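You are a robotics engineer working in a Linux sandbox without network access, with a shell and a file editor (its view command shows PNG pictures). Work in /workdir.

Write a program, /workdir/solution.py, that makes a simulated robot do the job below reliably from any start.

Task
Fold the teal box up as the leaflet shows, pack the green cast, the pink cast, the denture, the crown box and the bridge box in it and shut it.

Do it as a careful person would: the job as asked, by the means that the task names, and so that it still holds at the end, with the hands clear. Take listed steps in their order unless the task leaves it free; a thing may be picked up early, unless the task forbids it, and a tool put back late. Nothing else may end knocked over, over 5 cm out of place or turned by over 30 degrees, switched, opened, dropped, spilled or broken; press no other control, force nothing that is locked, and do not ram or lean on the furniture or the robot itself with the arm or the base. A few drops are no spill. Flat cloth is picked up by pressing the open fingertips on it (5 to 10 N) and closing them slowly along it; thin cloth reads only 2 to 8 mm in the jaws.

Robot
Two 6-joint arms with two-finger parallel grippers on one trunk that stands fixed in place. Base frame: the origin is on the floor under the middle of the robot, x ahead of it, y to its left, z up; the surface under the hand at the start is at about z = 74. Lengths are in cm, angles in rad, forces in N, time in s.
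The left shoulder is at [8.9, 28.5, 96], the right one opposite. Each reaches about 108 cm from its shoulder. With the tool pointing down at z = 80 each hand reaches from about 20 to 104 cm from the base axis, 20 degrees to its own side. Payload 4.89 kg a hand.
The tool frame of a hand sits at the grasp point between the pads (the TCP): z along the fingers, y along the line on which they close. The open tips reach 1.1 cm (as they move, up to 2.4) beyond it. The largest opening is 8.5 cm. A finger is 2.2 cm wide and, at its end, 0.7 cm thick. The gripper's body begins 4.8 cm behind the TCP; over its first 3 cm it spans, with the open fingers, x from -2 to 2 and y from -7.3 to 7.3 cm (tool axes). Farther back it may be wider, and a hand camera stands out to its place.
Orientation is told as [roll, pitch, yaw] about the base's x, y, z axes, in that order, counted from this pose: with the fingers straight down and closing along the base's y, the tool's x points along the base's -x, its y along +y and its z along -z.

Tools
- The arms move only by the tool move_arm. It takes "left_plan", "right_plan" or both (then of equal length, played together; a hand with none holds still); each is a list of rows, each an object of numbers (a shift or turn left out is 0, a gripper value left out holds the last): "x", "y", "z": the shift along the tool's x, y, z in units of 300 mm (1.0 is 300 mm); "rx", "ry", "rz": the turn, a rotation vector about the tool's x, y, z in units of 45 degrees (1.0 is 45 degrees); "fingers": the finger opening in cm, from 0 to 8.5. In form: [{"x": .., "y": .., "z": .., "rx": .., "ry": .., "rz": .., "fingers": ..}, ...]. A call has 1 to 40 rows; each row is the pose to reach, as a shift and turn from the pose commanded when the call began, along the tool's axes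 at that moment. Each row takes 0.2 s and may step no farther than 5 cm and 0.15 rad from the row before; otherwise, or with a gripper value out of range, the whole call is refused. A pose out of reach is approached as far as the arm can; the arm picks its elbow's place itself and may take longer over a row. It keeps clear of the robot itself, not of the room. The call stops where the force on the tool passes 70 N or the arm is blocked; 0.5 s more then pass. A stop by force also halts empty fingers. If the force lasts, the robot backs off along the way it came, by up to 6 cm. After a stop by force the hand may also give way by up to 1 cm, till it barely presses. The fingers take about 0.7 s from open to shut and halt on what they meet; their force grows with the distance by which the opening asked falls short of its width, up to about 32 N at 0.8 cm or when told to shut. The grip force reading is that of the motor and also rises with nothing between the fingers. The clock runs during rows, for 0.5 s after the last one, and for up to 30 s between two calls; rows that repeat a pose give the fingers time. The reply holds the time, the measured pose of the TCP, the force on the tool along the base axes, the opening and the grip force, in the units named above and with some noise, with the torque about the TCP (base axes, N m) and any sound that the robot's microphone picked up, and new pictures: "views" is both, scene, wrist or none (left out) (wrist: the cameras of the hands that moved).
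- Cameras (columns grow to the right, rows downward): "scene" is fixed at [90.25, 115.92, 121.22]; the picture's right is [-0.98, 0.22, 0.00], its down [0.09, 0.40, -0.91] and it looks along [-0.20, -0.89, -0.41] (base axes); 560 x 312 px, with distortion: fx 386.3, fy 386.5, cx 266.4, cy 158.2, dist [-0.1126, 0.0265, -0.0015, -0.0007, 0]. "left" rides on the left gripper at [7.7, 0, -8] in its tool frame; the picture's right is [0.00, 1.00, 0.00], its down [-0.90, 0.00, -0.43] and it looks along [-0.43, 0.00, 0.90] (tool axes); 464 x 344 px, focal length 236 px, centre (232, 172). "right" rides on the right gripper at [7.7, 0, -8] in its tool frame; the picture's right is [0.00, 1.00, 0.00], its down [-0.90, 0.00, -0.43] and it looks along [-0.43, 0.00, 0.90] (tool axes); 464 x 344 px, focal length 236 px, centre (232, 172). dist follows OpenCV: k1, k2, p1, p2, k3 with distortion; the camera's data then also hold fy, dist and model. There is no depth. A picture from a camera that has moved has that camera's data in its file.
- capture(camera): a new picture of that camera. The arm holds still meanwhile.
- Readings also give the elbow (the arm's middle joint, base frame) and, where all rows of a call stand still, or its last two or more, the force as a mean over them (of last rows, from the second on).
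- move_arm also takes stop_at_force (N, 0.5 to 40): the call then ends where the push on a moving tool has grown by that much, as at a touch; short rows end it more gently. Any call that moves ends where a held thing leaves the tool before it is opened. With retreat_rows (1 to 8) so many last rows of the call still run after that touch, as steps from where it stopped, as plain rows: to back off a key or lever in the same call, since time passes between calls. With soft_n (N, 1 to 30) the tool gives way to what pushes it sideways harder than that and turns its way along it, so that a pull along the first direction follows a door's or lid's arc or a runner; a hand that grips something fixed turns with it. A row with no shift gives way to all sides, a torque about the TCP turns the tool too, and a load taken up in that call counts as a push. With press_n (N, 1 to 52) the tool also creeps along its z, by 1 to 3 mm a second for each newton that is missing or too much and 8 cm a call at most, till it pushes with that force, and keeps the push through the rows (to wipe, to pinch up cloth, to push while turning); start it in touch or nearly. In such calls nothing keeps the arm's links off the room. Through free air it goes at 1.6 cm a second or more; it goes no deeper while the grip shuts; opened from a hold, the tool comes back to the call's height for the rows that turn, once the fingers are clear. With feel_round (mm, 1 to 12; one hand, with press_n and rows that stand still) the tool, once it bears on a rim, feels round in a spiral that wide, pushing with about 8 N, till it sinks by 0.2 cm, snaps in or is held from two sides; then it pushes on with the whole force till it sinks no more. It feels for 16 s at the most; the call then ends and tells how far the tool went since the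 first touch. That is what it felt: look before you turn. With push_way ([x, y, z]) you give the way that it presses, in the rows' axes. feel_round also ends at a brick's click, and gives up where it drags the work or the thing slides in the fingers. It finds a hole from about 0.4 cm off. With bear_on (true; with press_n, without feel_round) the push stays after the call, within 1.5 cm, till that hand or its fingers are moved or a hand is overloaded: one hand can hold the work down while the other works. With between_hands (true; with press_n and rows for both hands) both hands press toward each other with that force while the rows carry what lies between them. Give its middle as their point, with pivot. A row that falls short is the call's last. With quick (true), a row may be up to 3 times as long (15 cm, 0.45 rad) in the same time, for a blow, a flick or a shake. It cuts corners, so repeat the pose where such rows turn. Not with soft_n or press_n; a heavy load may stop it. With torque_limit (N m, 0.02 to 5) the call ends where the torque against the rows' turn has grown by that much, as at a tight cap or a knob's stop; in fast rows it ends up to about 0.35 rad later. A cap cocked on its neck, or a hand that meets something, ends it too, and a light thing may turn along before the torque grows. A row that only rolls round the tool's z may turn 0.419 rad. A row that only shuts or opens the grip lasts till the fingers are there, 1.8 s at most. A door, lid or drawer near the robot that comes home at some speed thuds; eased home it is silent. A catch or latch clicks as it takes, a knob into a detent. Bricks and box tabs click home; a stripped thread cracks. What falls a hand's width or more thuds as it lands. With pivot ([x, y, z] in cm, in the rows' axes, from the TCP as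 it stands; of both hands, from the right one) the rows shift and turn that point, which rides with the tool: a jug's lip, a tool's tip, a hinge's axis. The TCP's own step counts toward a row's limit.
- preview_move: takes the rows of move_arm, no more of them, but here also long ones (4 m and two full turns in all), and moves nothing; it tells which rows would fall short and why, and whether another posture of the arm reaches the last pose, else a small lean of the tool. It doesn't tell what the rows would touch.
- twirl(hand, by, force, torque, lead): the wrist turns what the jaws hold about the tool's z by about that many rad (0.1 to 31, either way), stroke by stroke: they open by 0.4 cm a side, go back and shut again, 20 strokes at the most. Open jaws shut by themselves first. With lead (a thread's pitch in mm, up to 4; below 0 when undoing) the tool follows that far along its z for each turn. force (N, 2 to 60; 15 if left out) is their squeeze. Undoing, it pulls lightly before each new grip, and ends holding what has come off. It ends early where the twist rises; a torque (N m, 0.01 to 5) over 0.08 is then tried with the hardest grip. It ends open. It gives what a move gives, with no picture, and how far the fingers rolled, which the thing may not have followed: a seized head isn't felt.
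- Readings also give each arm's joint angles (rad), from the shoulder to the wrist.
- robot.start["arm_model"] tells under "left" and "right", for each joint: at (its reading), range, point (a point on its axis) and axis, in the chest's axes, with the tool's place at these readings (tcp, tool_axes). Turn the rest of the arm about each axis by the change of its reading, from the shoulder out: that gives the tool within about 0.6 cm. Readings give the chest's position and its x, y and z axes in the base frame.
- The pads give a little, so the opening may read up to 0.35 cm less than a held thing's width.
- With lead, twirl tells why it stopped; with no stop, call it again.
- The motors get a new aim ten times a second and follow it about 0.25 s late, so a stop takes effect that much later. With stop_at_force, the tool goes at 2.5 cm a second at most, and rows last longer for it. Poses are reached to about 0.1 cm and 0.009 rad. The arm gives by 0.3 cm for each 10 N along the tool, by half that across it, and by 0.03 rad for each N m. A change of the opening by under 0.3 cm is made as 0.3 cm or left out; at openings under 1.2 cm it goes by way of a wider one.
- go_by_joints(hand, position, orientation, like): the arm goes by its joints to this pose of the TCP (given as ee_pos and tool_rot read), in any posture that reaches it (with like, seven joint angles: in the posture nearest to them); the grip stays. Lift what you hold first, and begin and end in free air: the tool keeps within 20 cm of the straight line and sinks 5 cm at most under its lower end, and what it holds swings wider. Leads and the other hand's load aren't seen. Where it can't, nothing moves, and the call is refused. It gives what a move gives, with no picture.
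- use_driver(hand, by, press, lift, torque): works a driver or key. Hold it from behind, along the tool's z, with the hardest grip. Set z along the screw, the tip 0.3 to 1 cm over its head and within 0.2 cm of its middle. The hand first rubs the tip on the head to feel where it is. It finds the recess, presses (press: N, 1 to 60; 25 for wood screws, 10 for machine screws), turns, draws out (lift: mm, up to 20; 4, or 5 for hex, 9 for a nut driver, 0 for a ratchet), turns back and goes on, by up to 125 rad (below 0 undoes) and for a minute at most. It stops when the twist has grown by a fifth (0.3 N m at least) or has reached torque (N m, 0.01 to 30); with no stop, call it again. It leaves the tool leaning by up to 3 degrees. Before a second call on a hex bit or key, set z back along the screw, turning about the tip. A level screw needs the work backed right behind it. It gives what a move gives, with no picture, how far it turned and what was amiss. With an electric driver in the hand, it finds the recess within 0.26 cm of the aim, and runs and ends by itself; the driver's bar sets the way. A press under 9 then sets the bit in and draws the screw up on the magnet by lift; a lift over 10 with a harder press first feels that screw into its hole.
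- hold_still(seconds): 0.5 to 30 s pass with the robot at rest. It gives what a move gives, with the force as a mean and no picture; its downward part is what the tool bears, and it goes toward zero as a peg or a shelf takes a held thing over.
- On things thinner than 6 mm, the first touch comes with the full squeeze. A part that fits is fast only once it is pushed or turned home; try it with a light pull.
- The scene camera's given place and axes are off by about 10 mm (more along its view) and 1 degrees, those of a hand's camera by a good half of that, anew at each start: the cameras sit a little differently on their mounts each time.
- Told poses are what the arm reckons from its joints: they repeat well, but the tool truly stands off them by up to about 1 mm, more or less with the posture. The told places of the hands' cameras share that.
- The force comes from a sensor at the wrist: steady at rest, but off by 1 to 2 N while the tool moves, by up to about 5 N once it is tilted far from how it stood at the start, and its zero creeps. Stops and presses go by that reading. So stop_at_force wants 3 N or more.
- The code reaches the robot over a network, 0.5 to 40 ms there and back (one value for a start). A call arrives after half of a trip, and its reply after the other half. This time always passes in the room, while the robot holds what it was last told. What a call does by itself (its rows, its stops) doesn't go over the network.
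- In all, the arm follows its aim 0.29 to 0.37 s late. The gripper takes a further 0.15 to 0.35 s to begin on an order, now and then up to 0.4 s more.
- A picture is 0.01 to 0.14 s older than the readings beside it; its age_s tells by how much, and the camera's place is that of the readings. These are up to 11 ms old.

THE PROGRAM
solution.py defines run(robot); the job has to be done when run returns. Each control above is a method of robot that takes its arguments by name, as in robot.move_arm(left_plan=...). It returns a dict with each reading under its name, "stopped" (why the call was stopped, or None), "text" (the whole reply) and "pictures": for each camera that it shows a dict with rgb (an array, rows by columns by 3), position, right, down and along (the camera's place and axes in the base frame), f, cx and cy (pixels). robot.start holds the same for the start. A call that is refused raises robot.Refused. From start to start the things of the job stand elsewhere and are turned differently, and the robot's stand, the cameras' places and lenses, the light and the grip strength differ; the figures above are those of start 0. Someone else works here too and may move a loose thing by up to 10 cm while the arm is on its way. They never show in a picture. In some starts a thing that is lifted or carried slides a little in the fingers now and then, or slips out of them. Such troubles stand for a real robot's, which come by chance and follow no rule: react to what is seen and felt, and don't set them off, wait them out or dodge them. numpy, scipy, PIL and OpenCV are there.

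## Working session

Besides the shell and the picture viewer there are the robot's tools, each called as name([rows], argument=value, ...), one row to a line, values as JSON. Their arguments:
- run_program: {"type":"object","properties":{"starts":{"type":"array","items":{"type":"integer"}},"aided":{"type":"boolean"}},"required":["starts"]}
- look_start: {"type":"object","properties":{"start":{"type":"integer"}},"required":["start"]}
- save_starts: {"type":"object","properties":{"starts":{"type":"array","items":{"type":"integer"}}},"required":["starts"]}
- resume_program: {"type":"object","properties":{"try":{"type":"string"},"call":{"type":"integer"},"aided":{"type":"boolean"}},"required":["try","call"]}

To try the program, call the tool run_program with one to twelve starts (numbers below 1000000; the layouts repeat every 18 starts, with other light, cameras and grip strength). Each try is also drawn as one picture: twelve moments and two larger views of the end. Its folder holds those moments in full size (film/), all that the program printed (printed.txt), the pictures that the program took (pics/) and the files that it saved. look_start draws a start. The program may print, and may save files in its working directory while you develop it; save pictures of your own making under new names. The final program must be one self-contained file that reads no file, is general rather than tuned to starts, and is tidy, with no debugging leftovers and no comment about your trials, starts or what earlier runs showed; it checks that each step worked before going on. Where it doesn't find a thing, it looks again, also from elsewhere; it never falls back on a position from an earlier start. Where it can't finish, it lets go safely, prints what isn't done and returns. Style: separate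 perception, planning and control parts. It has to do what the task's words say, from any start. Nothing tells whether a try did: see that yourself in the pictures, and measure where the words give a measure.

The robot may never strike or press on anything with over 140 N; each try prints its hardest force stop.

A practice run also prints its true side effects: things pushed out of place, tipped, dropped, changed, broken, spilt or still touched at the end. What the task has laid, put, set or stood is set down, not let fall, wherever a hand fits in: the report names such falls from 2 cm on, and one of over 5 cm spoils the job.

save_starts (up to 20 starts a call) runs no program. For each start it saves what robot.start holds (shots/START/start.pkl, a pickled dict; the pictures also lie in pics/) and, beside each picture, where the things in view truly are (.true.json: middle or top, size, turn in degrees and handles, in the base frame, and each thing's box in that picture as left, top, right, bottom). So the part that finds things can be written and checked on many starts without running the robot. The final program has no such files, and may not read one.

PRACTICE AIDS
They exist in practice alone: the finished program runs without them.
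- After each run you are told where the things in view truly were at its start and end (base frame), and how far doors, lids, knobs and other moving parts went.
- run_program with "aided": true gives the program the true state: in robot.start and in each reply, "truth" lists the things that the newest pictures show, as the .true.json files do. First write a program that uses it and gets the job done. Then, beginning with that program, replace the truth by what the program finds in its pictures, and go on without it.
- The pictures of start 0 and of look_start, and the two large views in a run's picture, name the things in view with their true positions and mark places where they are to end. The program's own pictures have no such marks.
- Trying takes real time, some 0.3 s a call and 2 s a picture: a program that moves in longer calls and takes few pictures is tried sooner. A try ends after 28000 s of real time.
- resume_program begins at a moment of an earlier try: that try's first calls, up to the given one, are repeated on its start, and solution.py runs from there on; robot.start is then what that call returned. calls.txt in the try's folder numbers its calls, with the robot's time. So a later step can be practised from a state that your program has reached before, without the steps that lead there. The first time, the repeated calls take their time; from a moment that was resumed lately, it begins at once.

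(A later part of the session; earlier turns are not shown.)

View /workdir/v/a.png

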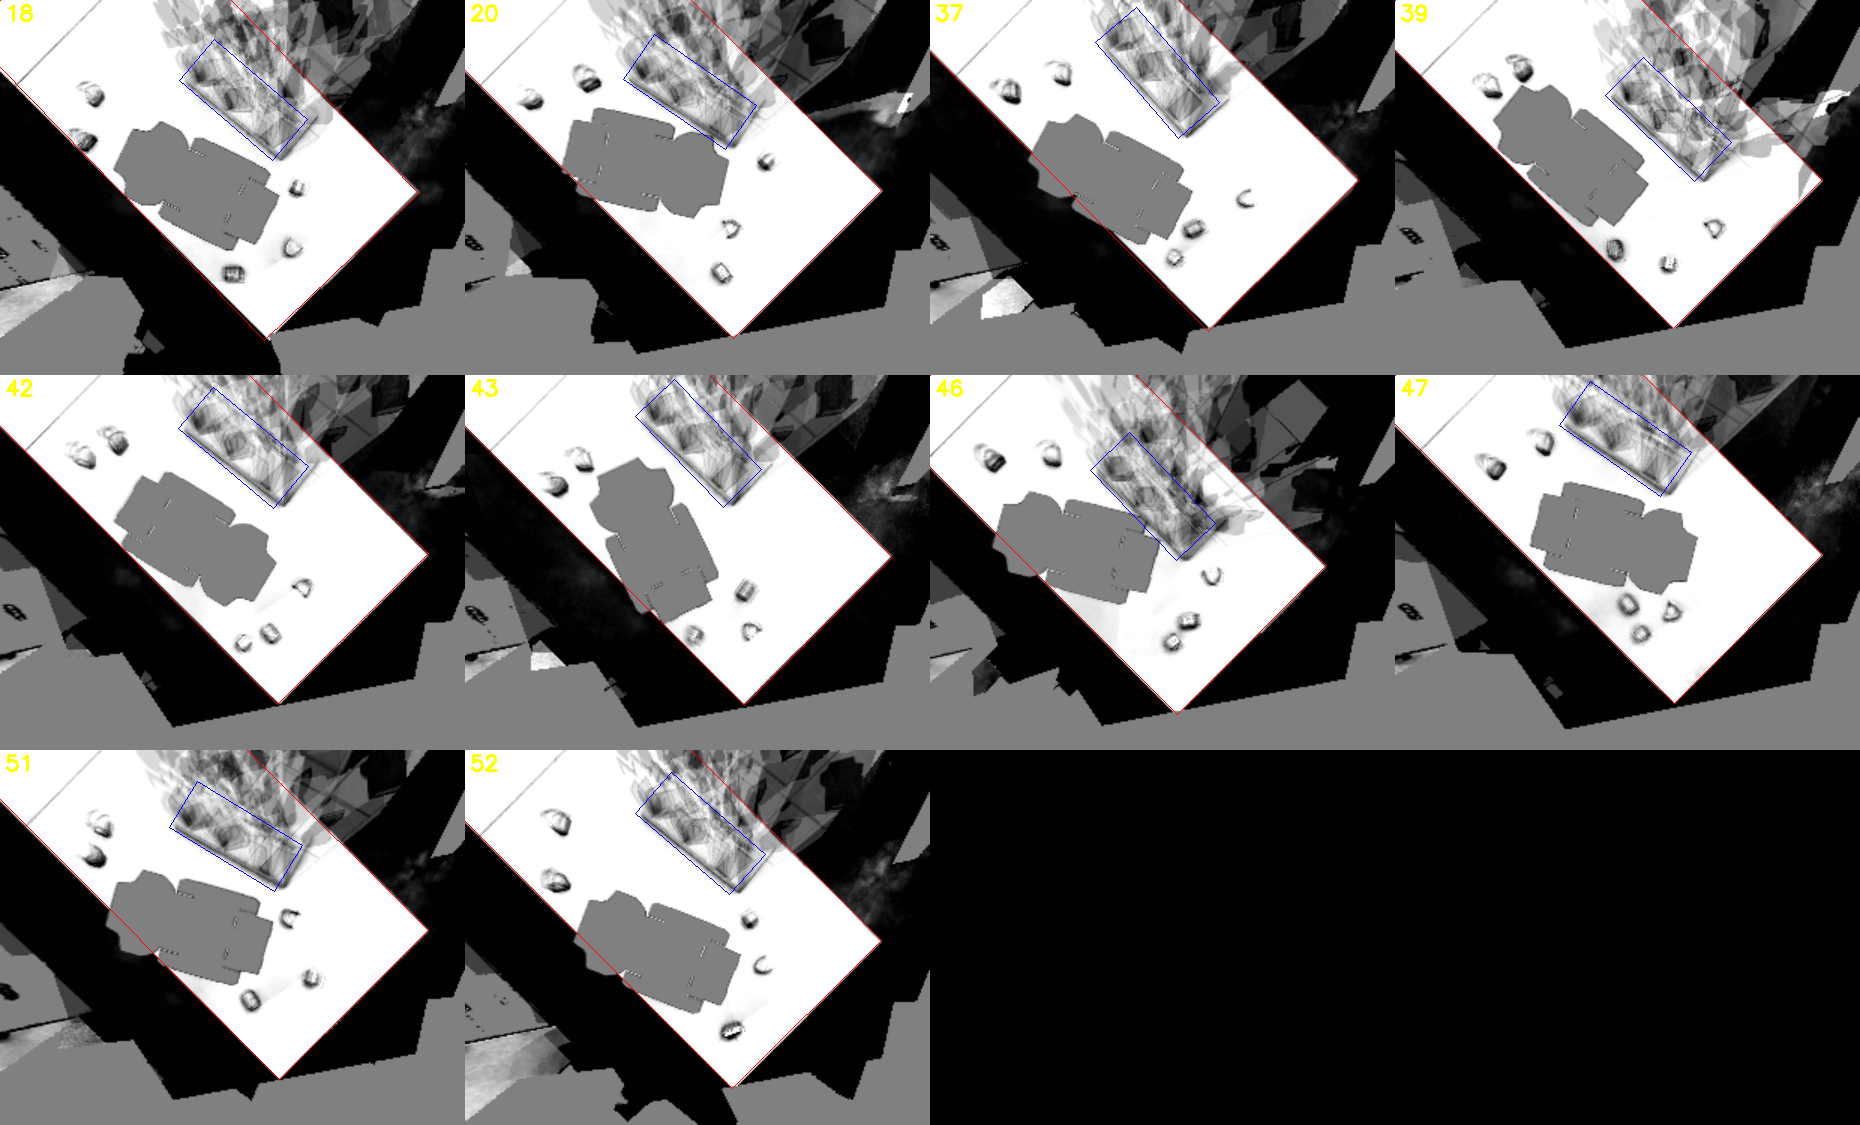

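```bash
cd /workdir && ls dev dev/src && wc -l dev/src/* dev/*.py && cat dev/src/a_geometry.py
```

```text
dev:
aid.py
build.py
chk1.py
chk2.py
chk3.py
chk4.py
chk5.py
e1.py
e2.py
e3.py
e4.py
e5.py
e6.py
e7.py
fold.py
fold2.py
kin.py
layout.py
lib.py
lib0.py
mg.py
mosaic.py
p2.py
p3.py
pack.py
q1.py
q2.py
q3.py
rect.py
src
t1.py
t10.py
t11.py
t12.py
t13.py
t2.py
t3.py
t4.py
t5.py
t6.py
t7.py
t8.py
t9.py
tabs.py
zoom.py

dev/src:
a_geometry.py
b_perception.py
c_planning.py
d_control.py
   234 dev/src/a_geometry.py
   280 dev/src/b_perception.py
   158 dev/src/c_planning.py
   121 dev/src/d_control.py
    44 dev/aid.py
     7 dev/build.py
     6 dev/chk1.py
    13 dev/chk2.py
    24 dev/chk3.py
    16 dev/chk4.py
    11 dev/chk5.py
    18 dev/e1.py
    33 dev/e2.py
    43 dev/e3.py
    32 dev/e4.py
    27 dev/e5.py
    34 dev/e6.py
    30 dev/e7.py
    68 dev/fold.py
    40 dev/fold2.py
    74 dev/kin.py
    44 dev/layout.py
    21 dev/lib.py
    84 dev/lib0.py
    17 dev/mg.py
    22 dev/mosaic.py
    47 dev/p2.py
    44 dev/p3.py
    32 dev/pack.py
     6 dev/q1.py
    15 dev/q2.py
    12 dev/q3.py
    27 dev/rect.py
    20 dev/t1.py
    19 dev/t10.py
     7 dev/t11.py
    39 dev/t12.py
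    36 dev/t13.py
    14 dev/t2.py
    13 dev/t3.py
    12 dev/t4.py
     7 dev/t5.py
     5 dev/t6.py
    15 dev/t7.py
    24 dev/t8.py
     4 dev/t9.py
    19 dev/tabs.py
    14 dev/zoom.py
  1932 total
"""Fold a mailer box from its flat blank, pack five dental things in it and shut it.

Lengths are in cm, forces in N and angles in degrees unless a name says otherwise.
Poses are 4 x 4 matrices.  The box frame lies on the table under the middle of the box's floor,
with x toward its right side, y toward its lid and z up.
"""
import re
from dataclasses import dataclass, field, replace

import cv2
import numpy as np
from scipy.ndimage import binary_dilation, distance_transform_edt, label, map_coordinates
from scipy.optimize import least_squares
from scipy.spatial.transform import Rotation

# ======================================================================================
# Geometry
# ======================================================================================

X, Y, Z = np.eye(3)
SIDE = {"left": -1, "right": 1}
OTHER = {"left": "right", "right": "left"}
ARM_BASE = {"left": np.array([6.0, 42.0, 0.0]), "right": np.array([6.0, -42.0, 0.0])}
TABLE = 74.0


class Failure(Exception):
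    """A step did not work and could not be put right."""


def vec(*values):
    return np.array(values, float)


def unit(v):
    return np.asarray(v, float) / np.linalg.norm(v)


def sin(degrees):
    return np.sin(np.radians(degrees))


def cos(degrees):
    return np.cos(np.radians(degrees))


def wrap(degrees, period=360.0):
    return (degrees + period / 2) % period - period / 2


def heading(degrees):
    return vec(cos(degrees), sin(degrees), 0)


def bearing(v):
    return np.degrees(np.arctan2(v[1], v[0]))


def rotation_of(vector):
    return cv2.Rodrigues(np.asarray(vector, float))[0]


def turn(axis, degrees):
    return rotation_of(unit(axis) * np.radians(degrees))


def pose(position=(0, 0, 0), rotation=None):
    matrix = np.eye(4)
    matrix[:3, 3] = position
    if rotation is not None:
        matrix[:3, :3] = rotation
    return matrix


def flat_pose(x, y, z, yaw):
    return pose((x, y, z), turn(Z, yaw))


def yaw_of(matrix):
    return bearing(matrix[:3, 0])


def inverse(matrix):
    return pose(-matrix[:3, :3].T @ matrix[:3, 3], matrix[:3, :3].T)


def apply(matrix, points):
    return np.asarray(points, float) @ matrix[:3, :3].T + matrix[:3, 3]


def shifted(matrix, shift):
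    return pose(matrix[:3, 3] + shift, matrix[:3, :3])


def turn_about(point, axis, degrees):
    rotation = turn(axis, degrees)
    return pose(np.asarray(point, float) - rotation @ point, rotation)


def turn_between(a, b):
    """The rotation vector (rad, outer axes) that takes pose a's axes to pose b's."""
    return Rotation.from_matrix(b[:3, :3] @ a[:3, :3].T).as_rotvec()


def blend(a, b, share):
    rotation = rotation_of(turn_between(a, b) * share) @ a[:3, :3]
    return pose(a[:3, 3] + (b[:3, 3] - a[:3, 3]) * share, rotation)


def steps(first, last, size):
    """Values from first to last, both included, at most size apart."""
    return np.linspace(first, last, int(np.ceil(abs(last - first) / size - 1e-9)) + 1)


# ---- The gripper ----

WIDE_OPEN = 8.5
FINGER_HALF_WIDTH = 1.1
PAD_THICKNESS = 0.7
CAMERA_PLACE = vec(7.7, 0, -8)


def tip_reach(gap):
    """How far the fingertips reach beyond the TCP; they swing forward as they close."""
    return np.sqrt(5.75 ** 2 - (gap / 2 - 0.55) ** 2) - 3.3


def tool_axes(camera, lean=0.0, toward=None):
    """Fingers down, the camera on the given side, the wrist leaning toward a level direction."""
    x = unit(camera)
    upright = np.column_stack([x, np.cross(-Z, x), -Z])
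    return turn(np.cross(Z, x if toward is None else toward), lean) @ upright


def tool_at(point, axes, local):
    """The tool pose that puts a point given in the tool frame at a place."""
    return pose(np.asarray(point, float) - axes @ np.asarray(local, float), axes)


def tips_at(point, axes, gap):
    return tool_at(point, axes, (0, 0, tip_reach(gap)))


def tips_against(point, normal, axes, gap):
    """The tool pose in which the fingertips just touch a plane, their middle facing the point."""
    corners = np.array([(x * FINGER_HALF_WIDTH, y * (gap / 2 + back), -rise)
                        for x in (-1, 1) for y in (-1, 1)
                        for back, rise in ((PAD_THICKNESS, 0.0), (1.2, 0.7))])
    stand_off = np.max(-(corners @ axes.T) @ normal)
    return tips_at(np.asarray(point, float) + stand_off * normal, axes, gap)


# ---- The box ----

CARD = 0.3


@dataclass(frozen=True)
class Panel:
    """A piece of the blank: its outline and its crease, as they lie in the flat blank."""
    parent: str
    crease: tuple
    outward: tuple
    outline: tuple


def make_panels():
    def both_halves(half):
        return tuple(half) + tuple((-x, y) for x, y in reversed(half))

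    panels = {
        "floor": Panel("", (0, 0), (0, 0), both_halves([(9.65, -8.15), (9.65, 8.15)])),
        "front wall": Panel("floor", (0, -8.15), (0, -1),
                            both_halves([(9.75, -13.7), (9.75, -8.15)])),
        "wall top": Panel("front wall", (0, -13.7), (0, -1),
                          both_halves([(9.3, -14.35), (9.3, -13.7)])),
        "inner wall": Panel("wall top", (0, -14.35), (0, -1), both_halves(
            [(3.6, -19.5), (3.9, -19.8), (6.8, -19.8), (7.1, -19.5), (9.0, -19.5), (9.3, -14.35)])),
        "back wall": Panel("floor", (0, 8.15), (0, 1), both_halves([(9.55, 8.15), (9.55, 13.65)])),
        "lid": Panel("back wall", (0, 13.65), (0, 1), both_halves([(9.2, 13.65), (9.2, 28.85)])),
        "flap": Panel("lid", (0, 28.85), (0, 1), both_halves([(8.65, 28.85), (7.45, 33.4)])),
    }
    for name, s in SIDE.items():
        def mirrored(points):
            return tuple((s * x, y) for x, y in points)

        panels[f"{name} side"] = Panel("floor", (s * 9.65, 0), (s, 0), mirrored(
            [(9.65, -8.0), (15.05, -8.0), (15.05, 8.0), (9.65, 8.0)]))
        for end, e in (("front", -1), ("back", 1)):
            panels[f"{name} {end} ear"] = Panel(f"{name} side", (s * 12.4, e * 7.85), (0, e), mirrored(
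                [(9.95, e * 7.85), (14.85, e * 7.85), (14.85, e * 11.8), (13.85, e * 13.75),
                 (9.95, e * 13.75)]))
        panels[f"{name} wing"] = Panel("lid", (s * 9.2, 21.3), (s, 0), mirrored(
            [(9.2, 14.25), (9.9, 14.4), (10.9, 15.05), (11.9, 16.15), (12.8, 17.7), (13.65, 19.5),
             (13.65, 26.5), (9.2, 28.25)]))
    return panels


PANELS = make_panels()


def panel_pose(name, angles):
    """Where a panel's points of the flat blank go when the creases stand at these angles."""
    panel = PANELS[name]
    if not panel.parent:
        return np.eye(4)
    fold = turn_about(vec(*panel.crease, CARD / 2), np.cross(vec(*panel.outward, 0), Z),
                      angles.get(name, 0.0))
    return panel_pose(panel.parent, angles) @ fold


def panel_poses(angles):
    """As panel_pose, for all panels."""
    poses = {"floor": np.eye(4)}
    for name, panel in list(PANELS.items())[1:]:
        axis = (panel.outward[1], -panel.outward[0], 0)
        poses[name] = poses[panel.parent] @ turn_about(vec(*panel.crease, CARD / 2), axis, angles.get(name, 0.0))
    return poses


@dataclass(frozen=True)
class Box:
    """Where the box is and how far its creases are folded."""
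    x: float
    y: float
    yaw: float
    angles: dict = field(default_factory=dict)

    @property
    def frame(self):
        return flat_pose(self.x, self.y, TABLE, self.yaw)

    def folded(self, angles):
        return replace(self, angles={**self.angles, **angles})
```

```bash
cd /workdir && cat dev/src/b_perception.py
```

```text
# ======================================================================================
# Perception
# ======================================================================================

MOUNT_PLAY = vec(0.5, 0.5, 1.2, 0.6, 0.6, 0.6)


class View:
    """A picture from a hand's camera."""

    def __init__(self, hand, picture, tool, gap, mounts):
        self.hand, self.mounts = hand, mounts
        self.rgb = np.asarray(picture["rgb"], np.float32)
        self.focal, self.centre = picture["f"], vec(picture["cx"], picture["cy"]) - 0.5
        self.told = pose(picture["position"], np.column_stack([picture[k] for k in ("right", "down", "along")]))
        red, green, blue = self.rgb.transpose(2, 0, 1)
        self.cyan = np.minimum(green, blue + 0.15 * green) - red
        self.teal = (self.cyan > 0.3 * np.maximum(green, blue) + 3) & (green > 0.7 * blue)
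        self.clear = ~self.cover(self._finger_shapes(tool, gap), np.zeros(6))

    @staticmethod
    def _finger_shapes(tool, gap):
        sections = ((0.6, 1.7, -0.5, 1.3), (-0.8, 1.7, -0.5, 1.9), (-3.6, 1.7, -0.5, 2.0),
                    (-4.2, 2.5, -0.7, 3.6), (-6.5, 2.5, -1.5, 3.6))
        rings = [[(x * half, s * (gap / 2 + y), tip_reach(gap) + z) for x in (-1, 1) for y in (inner, outer)]
                 for s in (-1, 1) for z, half, inner, outer in sections]
        return [apply(tool, rings[k] + rings[k + 1]) for k in range(len(rings) - 1) if (k + 1) % len(sections)]

    def camera(self, mount=None):
        mount = self.mounts[self.hand] if mount is None else mount
        return self.told @ pose(mount[:3], rotation_of(np.radians(mount[3:])))

    def project(self, points, mount=None):
        local = apply(inverse(self.camera(mount)), points)
        return self.centre + self.focal * local[..., :2] / np.maximum(local[..., 2:], 0.5)

    def trace(self, pixels, height):
        """Where the rays through these pixels reach a height."""
        camera = self.camera()
        flat = (np.asarray(pixels, float) - self.centre) / self.focal
        rays = flat @ camera[:3, :2].T + camera[:3, 2]
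        return camera[:3, 3] + rays * (height - camera[2, 3]) / np.minimum(rays[..., 2:], -0.05)

    def cover(self, shapes, mount=None):
        """The pixels that convex shapes, given by their corners, take up."""
        mask = np.zeros(self.rgb.shape[:2], np.uint8)
        for corners in shapes:
            outline = cv2.convexHull(np.round(8 * self.project(corners, mount)).astype(np.int32))
            cv2.fillConvexPoly(mask, outline, 1, shift=3)
        return mask > 0

    def read(self, image, pixels):
        """An image's values at pixels; NaN outside the picture and on the fingers."""
        image = np.where(self.clear, image, np.nan).astype(np.float32)
        return map_coordinates(image, np.moveaxis(pixels[..., ::-1], -1, 0), order=1, cval=np.nan)


# ---- Fitting outlines ----

def outline_samples(corners, spacing):
    """Points along a closed outline of 2-D corners, and the outward normals there."""
    corners = np.asarray(corners, float)
    sense = np.sign(cv2.contourArea(corners.astype(np.float32), oriented=True))
    points, normals = [], []
    for a, b in zip(corners, np.roll(corners, -1, axis=0)):
        count = int(np.linalg.norm(b - a) / spacing + 0.5)
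        points += [a + (b - a) * (k + 0.5) / count for k in range(count)]
        normals += [sense * unit((b - a)[::-1] * (1, -1))] * count
    return np.array(points), np.array(normals)


def find_steps(view, image, pixels, normals, reach, least):
    """How far along its normal from each pixel an image's values fall off; NaN where they don't."""
    offsets = np.arange(-reach - 2, reach + 2.1, 0.5)
    profiles = view.read(image, pixels[:, None] + offsets[:, None] * normals[:, None])
    falls = np.nan_to_num(profiles[:, :-8] - profiles[:, 8:]) * (1 - 0.3 * np.abs(offsets[4:-4]) / reach)
    around = falls.argmax(axis=1)[:, None] + np.arange(9)
    step = np.take_along_axis(profiles, around, axis=1)
    inner, outer = step[:, :2].max(axis=1), step[:, -2:].min(axis=1)
    shares = np.clip((step - outer[:, None]) / np.maximum(inner - outer, 1e-6)[:, None], 0, 1)
    places = offsets[around[:, 0]] + 0.5 * shares.sum(axis=1) - 0.25
    return np.where((inner - outer > least) & (outer < 0.5 * inner), places, np.nan)


# ---- The box ----

PANEL_SAMPLES = {name: outline_samples(panel.outline, 0.7) for name, panel in PANELS.items()}


def at_height(points, height):
    return np.column_stack([points, np.full(len(points), height)])


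def box_shapes(box, heights=(0.0, CARD)):
    poses = panel_poses(box.angles)
    return [apply(box.frame @ poses[name], np.vstack([at_height(panel.outline, z) for z in heights]))
            for name, panel in PANELS.items()]


@dataclass
class Edges:
    """Points on the box's outline in one view, and where the picture shows them."""
    view: View
    points: dict
    normals: np.ndarray
    seen: np.ndarray

    def misfit(self, box, mount=None):
        poses = panel_poses(box.angles)
        points = np.vstack([apply(poses[name], part) for name, part in self.points.items()])
        return np.sum((self.view.project(apply(box.frame, points), mount) - self.seen) * self.normals, axis=1)


def find_box_edges(view, box, reach):
    """Looks for the box's outline within some pixels of where it is expected."""
    poses, hidden = panel_poses(box.angles), view.cover(box_shapes(box))
    points, normals, seen = {}, [], []
    for name, (flat, outward) in PANEL_SAMPLES.items():
        placed = box.frame @ poses[name]
        face = CARD if apply(inverse(placed), view.camera()[:3, 3])[2] > CARD / 2 else 0.0
        local = at_height(flat, face)
        pixels = view.project(apply(placed, local))
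        along = view.project(apply(placed, at_height(flat + 0.1 * outward[:, ::-1] * (-1, 1), face))) - pixels
        beyond = view.project(apply(placed, at_height(flat + 0.1 * outward, face))) - pixels
        normal = along[:, ::-1] * (1, -1) / np.maximum(np.linalg.norm(along, axis=1, keepdims=True), 1e-9)
        spread = np.sum(normal * beyond, axis=1)
        normal *= np.sign(spread)[:, None]
        free = view.read(hidden, pixels[:, None] + vec(3, 5)[:, None] * normal[:, None]).max(axis=1) == 0
        places = find_steps(view, np.maximum(view.cyan, 0), pixels, normal, reach, 10)
        keep = free & (np.abs(spread) > 0.05) & np.isfinite(places)
        points[name] = local[keep]
        normals.append(normal[keep])
        seen.append((pixels + places[:, None] * normal)[keep])
    return Edges(view, points, np.vstack(normals), np.vstack(seen))


def search_box(views, guess, reach, turn_reach):
    """The best of a grid of places round a guess, judged by teal inside the outline and none outside."""
    shifts, turns = steps(-reach, reach, 1.0 + reach / 12), steps(-turn_reach, turn_reach, 5)
    grid = np.stack(np.meshgrid(shifts, shifts, [0.0]), axis=-1).reshape(-1, 1, 3)
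    scores = np.zeros((len(turns), len(grid)))
    for view in views:
        teal = cv2.blur(np.where(view.clear, 2.0 * view.teal - 1, 0).astype(np.float32), (5, 5))
        inside, outside = outline_probes(view, guess)
        for row, change in enumerate(turns):
            frame = replace(guess, yaw=guess.yaw + change).frame
            for points, sign in ((inside, 1), (outside, -1)):
                u, v = np.moveaxis(view.project(apply(frame, points) + grid).astype(np.float32), -1, 0)
                scores[row] += sign * cv2.remap(teal, u, v, cv2.INTER_NEAREST).sum(axis=1)
    row, column = np.unravel_index(scores.argmax(), scores.shape)
    return replace(guess, x=guess.x + grid[column, 0, 0], y=guess.y + grid[column, 0, 1], yaw=guess.yaw + turns[row])


def outline_probes(view, box):
    """Points in the box frame that lie just inside and just outside its outline, seen from a view."""
    eye, cell = apply(inverse(box.frame), view.camera()[:3, 3]), 0.5
    shadow = np.zeros((240, 240), np.uint8)
    for shape in box_shapes(box, (CARD,)):
        rays = apply(inverse(box.frame), shape) - eye
        cast = eye[:2] - rays[:, :2] * eye[2] / np.minimum(rays[:, 2:], -1.0)
        cv2.fillPoly(shadow, [np.round(cast / cell + 120).astype(np.int32)], 1)
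    depth = cell * (distance_transform_edt(shadow) - distance_transform_edt(1 - shadow))
    rings = [np.argwhere(np.abs(depth - level) < 0.3)[:, ::-1] for level in (1.5, -1.5)]
    return [at_height((ring[np.linspace(0, len(ring) - 1, 120).astype(int)] - 120) * cell, 0.0) for ring in rings]


def fit_box(views, guess, free=()):
    """Fits the box's place and the angles of some creases; also tells how well the outline agrees."""
    def state(values):
        return Box(*values[:3], {**guess.angles, **dict(zip(free, values[3:]))})

    first = values = vec(guess.x, guess.y, guess.yaw, *(guess.angles.get(name, 0.0) for name in free))
    for reach in (12, 8, 5, 3, 3):
        edges = [find_box_edges(view, state(values), reach) for view in views]
        values = least_squares(
            lambda v: np.concatenate([e.misfit(state(v)) for e in edges] + [0.02 * (v - first)]),
            values, loss="cauchy", f_scale=reach / 5, max_nfev=8).x
    return state(values)


def calibrate(mounts, sightings):
    """Fits how the cameras sit on their mounts to views of the blank: a list of (box, views)."""
    hands = list(SIDE)
    values = np.concatenate([mounts[hand] for hand in hands] + [(b.x, b.y, b.yaw) for b, _ in sightings])

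    def boxes(v):
        return [Box(*row) for row in v[12:].reshape(-1, 3)]

    def misfit(v):
        return np.concatenate([e.misfit(boxes(v)[k], v[6 * hands.index(e.view.hand):][:6]) for k, e in edges]
                              + [v[:12] / np.tile(MOUNT_PLAY, 2)])

    for reach in (12, 8, 4, 3, 3):
        edges = [(k, find_box_edges(view, box, reach))
                 for k, (box, (_, views)) in enumerate(zip(boxes(values), sightings)) for view in views]
        values = least_squares(misfit, values, loss="soft_l1", f_scale=reach / 5, max_nfev=8).x
        mounts.update(zip(hands, values[:12].reshape(2, 6)))
    return boxes(values)


def find_blank(views):
    """The flat blank: the largest teal patch on the table."""
    cells = table_cells(1.0)
    votes = np.array([view.read(view.teal, view.project(cells)) for view in views])
    patch = np.nansum(votes, axis=0) > np.maximum(0.6 * np.isfinite(votes).sum(axis=0), 1)
    labels, count = label(patch)
    areas = np.bincount(labels[patch], minlength=1)
    if areas.max() < 500:
        return None
    x, y, _ = cells[labels == areas.argmax()].mean(axis=0)
    return search_box(views, Box(x, y, 0.0), 12, 180)


def table_cells(size):
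    """A grid over the part of the table's plane that matters."""
    x, y = np.meshgrid(np.arange(10, 135, size), np.arange(-65, 90, size), indexing="ij")
    return np.dstack([x, y, np.full_like(x, TABLE)])


# ---- The table and the leaflet ----

@dataclass(frozen=True)
class Bench:
    """The table's top and the leaflet's footprint, as convex outlines in the base frame."""
    top: np.ndarray
    leaflet: np.ndarray


def table_votes(views, cells, near):
    """For each cell: 1 where the views show the table's colour there, -1 where they don't."""
    votes = []
    for view in views:
        pixels = view.project(cells)
        light = view.read(view.rgb.max(axis=2), pixels)
        sample = light[near & np.isfinite(light) & (view.read(view.teal, pixels) == 0)]
        if len(sample) > 100:
            votes.append(np.clip(8 * (light / np.percentile(sample, 80) - 0.74), -1, 1)
                         * (1 - view.read(view.teal, pixels)))
    return np.nansum(votes, axis=0) / np.maximum(np.isfinite(votes).sum(axis=0), 1)


def find_table(views, blank):
    """The rectangle that takes in the most of the table's colour."""
    cells = table_cells(0.5)
    middle = apply(blank.frame, (0, 7, 0))
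    votes = table_votes(views, cells, np.linalg.norm(cells - middle, axis=2) < 45).ravel()
    best = (-np.inf, None)
    for direction in steps(0, 89, 1):
        axes = turn(Z, direction)[:2, :2]
        index = np.round((cells - middle)[..., :2].reshape(-1, 2) @ axes + 150).astype(int).clip(0, 299)
        sums = np.bincount(index @ (300, 1), votes, 300 * 300).reshape(300, 300)
        bounds = np.array([(135, 165), (135, 165)])
        for axis in (0, 1, 0, 1):
            running = np.cumsum(np.take(sums, range(*bounds[1 - axis]), axis=1 - axis).sum(axis=1 - axis))
            bounds[axis] = running[:150].argmin() + 1, 150 + running[150:].argmax() + 1
        (a, b), (c, d) = bounds
        corners = middle[:2] + (np.array([(a, c), (b, c), (b, d), (a, d)]) - 150.5) @ axes.T
        best = max(best, (sums[a:b, c:d].sum(), corners), key=lambda pair: pair[0])
    return best[1]


def find_leaflet(views, blank):
    """The outline under the leaflet, from its lowest row of teal pictures; None if none is seen."""
    points = np.concatenate([table_cells(1.0).reshape(-1, 3) + height * Z for height in steps(3, 7, 0.5)])
    hits, sightings = np.zeros(len(points)), np.zeros(len(points))
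    for view in views:
        on_blank = binary_dilation(view.cover(box_shapes(blank)), iterations=3)
        seen = view.read(np.where(on_blank, np.nan, view.teal), view.project(points))
        hits, sightings = hits + (seen > 0.5), sightings + np.isfinite(seen)
    row = points[(hits >= 4) & (hits >= 0.8 * sightings), :2]
    if len(row) < 20:
        return None
    near = row
    for width in (10, 5, 3):
        middle = near.mean(axis=0)
        along, back = np.linalg.svd(near - middle, full_matrices=False)[2]
        near = row[np.abs((row - middle) @ back) < width]
    back *= np.sign((middle - (blank.x, blank.y)) @ back)
    first, last = np.percentile((near - middle) @ along, (1, 99)) + (-4.0, 4.0)
    return middle + np.array([(first, -4.0), (last, -4.0), (last, 14.0), (first, 14.0)]) @ (along, back)
```

```bash
cd /workdir && cat dev/src/c_planning.py dev/src/d_control.py
```

```text
# ======================================================================================
# Planning: ways of the hands, as lists of (tool pose in the box frame, finger gap)
# ======================================================================================

@dataclass(frozen=True)
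class Edge:
    """A free edge of the flat blank at which a panel is picked up."""
    middle: tuple
    outward: tuple
    gap: float
    lift: float


def edge_pose(edge, first, second, lean=0.0):
    """Both fingertips beside an edge, each given as (way in past the edge, height)."""
    outward = vec(*edge.outward, 0)
    along = np.cross(-Z, outward)
    half = edge.gap / 2 + PAD_THICKNESS / 2
    a, b = (vec(*edge.middle, height) - inward * outward + s * half * along
            for s, (inward, height) in ((1, first), (-1, second)))
    y = unit(a - b)
    z = tool_axes(outward, lean)[:, 2]
    z = unit(z - y * (z @ y))
    axes = np.column_stack([np.cross(y, z), y, z])
    return tool_at((a + b) / 2, axes, (-FINGER_HALF_WIDTH, 0, tip_reach(edge.gap))), edge.gap


def carry_panel(name, edge, angles, lean, overlap):
    """The fingers' sides bear a panel's edge; once it is steep, their tips push its outer face."""
    placed = panel_pose(name, angles)
    outward = vec(*edge.outward, 0)
    axes = tool_axes(outward, lean)
    corner = apply(placed, vec(*edge.middle, 0))
    down_the_face, normal = placed[:3, :3] @ -outward, placed[:3, :3] @ -Z
    if axes[:, 2] @ normal > 0 and normal[2] < 0:
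        tip = corner + overlap * axes[:, 2]
    else:
        tip = corner + overlap * down_the_face
    return tool_at(tip, axes, (-FINGER_HALF_WIDTH, 0, tip_reach(edge.gap))), edge.gap


def side_edge(hand):
    return Edge((SIDE[hand] * 15.05, 0.0), (SIDE[hand], 0), WIDE_OPEN, 0.6)


FRONT_EDGE = Edge((0.0, -19.5), (0, -1), 5.0, 0.9)
WING_EDGE = Edge((-13.65, 23.0), (-1, 0), 4.6, 0.9)
SCOOP_LEAN = 30.0


def plan_hold(hand, x, y, lean=0.0, toward=None, gap=WIDE_OPEN):
    """The fingertips on the box's floor."""
    axes = tool_axes(SIDE[hand] * X, lean, toward)
    return tips_against(vec(x, y, CARD), Z, axes, gap), gap


def plan_scoop(edge, bite):
    """One fingertip lifts the edge a little by friction; the other one gets under it."""
    clear = bite - 0.5
    return [edge_pose(edge, (bite + 0.02, edge.lift / 2), (clear, 0.0)),
            edge_pose(edge, (bite + 0.05, edge.lift), (clear, 0.0)),
            edge_pose(edge, (bite + 0.05, edge.lift), (clear, 0.0)),
            edge_pose(edge, (bite + 0.05, edge.lift), (bite + 0.05, 0.0)),
            edge_pose(edge, (bite + 0.05, edge.lift), (bite + 0.05, 0.0)),
            edge_pose(edge, (clear, edge.lift), (bite + 0.05, 0.0)),
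            edge_pose(edge, (clear, 0.6), (bite + 0.15, 0.6), SCOOP_LEAN / 2),
            edge_pose(edge, (bite, 1.15), (bite + 0.35, 1.15), SCOOP_LEAN)]


def push_panel(name, angles, point, axes, gap):
    """The fingertips against the outer face of a panel, at a point given in the flat blank."""
    placed = panel_pose(name, angles)
    return tips_against(apply(placed, vec(*point, 0)), placed[:3, :3] @ -Z, axes, gap), gap


def plan_side(hand, first, last):
    name, edge, s = f"{hand} side", side_edge(hand), SIDE[hand]
    way = []
    for angle in steps(first, last, 8):
        if angle < 100:
            overlap = np.interp(angle, (20, 50, 100), (0.7, 1.1, 0.8))
            way.append(carry_panel(name, edge, {name: angle}, SCOOP_LEAN, overlap))
        else:
            axes = tool_axes(s * X, np.interp(angle, (100, 150), (SCOOP_LEAN, 5)))
            way.append(push_panel(name, {name: angle}, (s * 13.9, 0), axes, edge.gap))
    return way


def plan_ear(hand, end, first, last, side_angle):
    """The shut fingers push an ear round its upright crease."""
    s, e = SIDE[hand], -1 if end == "front" else 1
    name = f"{hand} {end} ear"
    axes = tool_axes(s * X, 10, unit(vec(s, e, 0)))
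    way = []
    for angle in steps(first, last, 10):
        side = side_angle + np.interp(angle, (-5, 10, 70, 130), (0, 0, 0, -2))
        way.append(push_panel(name, {f"{hand} side": side, name: angle}, (s * 11.7, e * 11.7), axes, 0.0))
    return way


def front_angles(total):
    """How the three creases of the front share a turn of the inner wall that is pushed at its end.

    While the inner wall presses the ears down, the front wall is drawn out a little, so that
    the sides can come upright behind it.
    """
    marks = (0, 35, 102, 117, 150, 172, 190, 210, 240, 255, 270)
    wall = np.interp(total, marks, (0, 15, 90, 90, 90, 89, 89, 90, 90, 90, 90))
    top = np.interp(total, marks, (0, 10, 6, 14, 46, 69, 86, 96, 96, 94, 90))
    return {"front wall": wall, "wall top": top, "inner wall": total - wall - top}


def plan_front(first, last):
    """The fingers raise the front wall by the inner wall's edge and roll the inner wall over."""
    way, gap = [], FRONT_EDGE.gap
    for total in steps(first, last, 6):
        angles = front_angles(total)
        axes = tool_axes(-Y, np.interp(total, (105, 140, 200, 265), (SCOOP_LEAN, 40, 0, -14)))
        if total < 100:
            overlap = np.interp(total, (20, 60, 100), (1.0, 1.6, 1.0))
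            way.append(carry_panel("inner wall", FRONT_EDGE, angles, SCOOP_LEAN, overlap))
        elif total < 140:
            way.append(push_panel("inner wall", angles, (0, -18.05), axes, gap))
        else:
            reach = np.interp(total, (190, 238, 270), (16.95, 18.4, 18.2))
            point = apply(panel_pose("inner wall", angles), vec(0, -reach, 0))
            way.append((tool_at(point, axes, (FINGER_HALF_WIDTH, 0, tip_reach(gap))), gap))
    return way


def plan_roll(first, last):
    """One finger rolls the inner wall over while the other one backs the front wall."""
    way = []
    for total in steps(first, last, 5):
        placed = panel_pose("inner wall", front_angles(total))
        reach = np.interp(total, (100, 150, 185, 215, 245), (18.5, 17.9, 17.6, 18.1, 18.9))
        point, normal = apply(placed, vec(0, -reach, 0)), placed[:3, :3] @ -Z
        axes = tool_axes(X, np.interp(total, (120, 180), (SCOOP_LEAN, 0)), -Y)
        inward = -axes[:, 1]
        corners = [-0.35 * inward, 0.35 * inward, 0.95 * inward - 0.65 * axes[:, 2]]
        tip = point + normal * max(-corner @ normal for corner in corners) - 0.35 * inward
        gap = 5.0 if total < 205 else tip[1] + np.interp(total, (205, 235), (9.4, 8.4))
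        way.append((tool_at(tip, axes, (0, -gap / 2, tip_reach(gap))), gap))
    return way


def plan_slide(start, goal):
    """Poses of the blank while pressing fingers slide it.

    The fingers can turn it only while it glides, so a short way is drawn out by small circles.
    """
    straight = np.linalg.norm((goal - start)[:2, 3])
    needed = 50 * np.linalg.norm(turn_between(start, goal))
    circles = int(np.ceil(needed / 15)) if needed > straight else 0
    shares = np.linspace(0, 1, max(12 * circles, int(straight / 1.5) + 1) + 1)[1:]
    radius = min(2.5, needed / 6) * np.minimum(1, np.minimum(shares, 1 - shares) * 3 * circles)
    return [shifted(blend(start, goal, share), r * heading(360 * circles * share))
            for share, r in zip(shares, radius)]
# ======================================================================================
# Control
# ======================================================================================

TOOL_DOWN = np.diag([-1.0, 1.0, -1.0])
FAST, SLOW, GENTLE = 4.5, 1.5, 0.6
MOST_ROWS = 40


class Hands:
    """Moves the two hands through absolute waypoints: (pose, finger gap), either may be None."""

    def __init__(self, robot):
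        self.robot = robot
        self.reply = robot.start
        self.aim = {hand: self.where(hand) for hand in SIDE}
        self.gap = {hand: min(self.opening(hand), WIDE_OPEN) for hand in SIDE}

    def where(self, hand):
        rotation = Rotation.from_euler("xyz", self.reply[f"{hand}_tool_rot"]).as_matrix()
        return pose(self.reply[f"{hand}_ee_pos"], rotation @ TOOL_DOWN)

    def force(self, hand):
        return np.array(self.reply[f"{hand}_force"], float)

    def opening(self, hand):
        return float(self.reply[f"{hand}_finger_gap"])

    def joints(self, hand):
        return np.array(self.reply[f"{hand}_joint angles"], float)

    def _sample(self, ways, step):
        """Cuts the hands' ways into rows that reach their n-th waypoints together."""
        rows = {hand: [] for hand in ways}
        now = {hand: (self.aim[hand], self.gap[hand]) for hand in ways}
        turn_step = min(0.14, 0.14 * step)
        for index in range(max(len(way) for way in ways.values())):
            goals, count = {}, 1
            for hand, way in ways.items():
                goal, gap = way[min(index, len(way) - 1)]
                goal = now[hand][0] if goal is None else goal
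                goals[hand] = (goal, now[hand][1] if gap is None else gap)
                count = max(count, np.linalg.norm((goal - now[hand][0])[:3, 3]) / step,
                            np.linalg.norm(turn_between(now[hand][0], goal)) / turn_step)
            count = int(np.ceil(count - 1e-6))
            for hand, (goal, gap) in goals.items():
                rows[hand] += [(blend(now[hand][0], goal, k / count), gap) for k in range(1, count + 1)]
            now = goals
        return rows

    def _plan(self, hand, rows):
        plan = []
        for goal, gap in rows:
            change = inverse(self.aim[hand]) @ goal
            values = [*change[:3, 3] / 30, *turn_between(np.eye(4), change) / (np.pi / 4), gap]
            plan.append(dict(zip(("x", "y", "z", "rx", "ry", "rz", "fingers"), map(float, values))))
        return plan

    def _call(self, rows, **options):
        plans = {f"{hand}_plan": self._plan(hand, part) for hand, part in rows.items()}
        self.reply = self.robot.move_arm(**plans, **options)
        for hand, part in rows.items():
            self.aim[hand], self.gap[hand] = part[-1]

    def _settle(self, hand, free):
        """Keeps the record of the commanded pose true; tells whether the hand arrived."""
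        actual = self.where(hand)
        off = np.linalg.norm((actual - self.aim[hand])[:3, 3])
        askew = np.linalg.norm(turn_between(actual, self.aim[hand]))
        arrived = off < 2.0 and askew < 0.08 and not self.reply["stopped"]
        if not arrived:
            self.aim[hand] = actual
        elif free:
            self.aim[hand] = blend(self.aim[hand], actual, 1.0 if off > 0.15 or askew > 0.012 else 0.3)
        return arrived

    def follow(self, ways, step=FAST, free=True, carrying=False, **options):
        """Runs the ways of one or both hands; tells whether they got to their ends."""
        rows = self._sample(ways, step)
        while all(rows.values()):
            self._call({hand: part[:MOST_ROWS] for hand, part in rows.items()}, **options)
            parted = re.search(r"row (\d+).*left the tool", self.reply["stopped"] or "")
            last = all(len(part) <= MOST_ROWS for part in rows.values())
            arrived = all([self._settle(hand, free and last) for hand in rows])
            if parted and not carrying:
                done = int(parted.group(1)) - 1
                rows = self._sample({hand: part[done:] for hand, part in rows.items()}, step)
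            elif arrived:
                rows = {hand: part[MOST_ROWS:] for hand, part in rows.items()}
            else:
                return False
        return True

    def move(self, hand, way, step=FAST, free=True, **options):
        if not self.follow({hand: way}, step, free, **options):
            raise Failure(f"the {hand} hand did not get through ({self.reply['stopped']})")

    def move_both(self, ways, step=FAST):
        if not self.follow(ways, step):
            raise Failure(f"the hands did not get through ({self.reply['stopped']})")

    def set_gap(self, hand, gap, free=True):
        self.move(hand, [(None, gap)] * 4, free=free)

    def press(self, hand, newtons, way=((None, None),) * 5, step=SLOW, **options):
        """Presses straight down with a set force while the hand follows a way."""
        rows = self._sample({hand: list(way)}, step)[hand]
        for first in range(0, len(rows), MOST_ROWS):
            part = rows[first:first + MOST_ROWS]
            sunk = self.aim[hand][2, 3] - part[0][0][2, 3] if first else 0.0
            part = [(shifted(goal, sunk * Z), gap) for goal, gap in part]
            down = self.aim[hand][:3, :3].T @ -Z
            self._call({hand: part}, press_n=newtons, push_way=[float(v) for v in down], **options)
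            if self.reply["stopped"]:
                self.aim[hand] = self.where(hand)
                raise Failure(f"the {hand} hand could not press ({self.reply['stopped']})")
            self.aim[hand] = shifted(self.aim[hand], Z * (
                self.where(hand)[2, 3] - 0.03 * newtons - self.aim[hand][2, 3]))

    def picture(self, camera):
        return self.robot.capture(camera=camera)["pictures"][camera]
```

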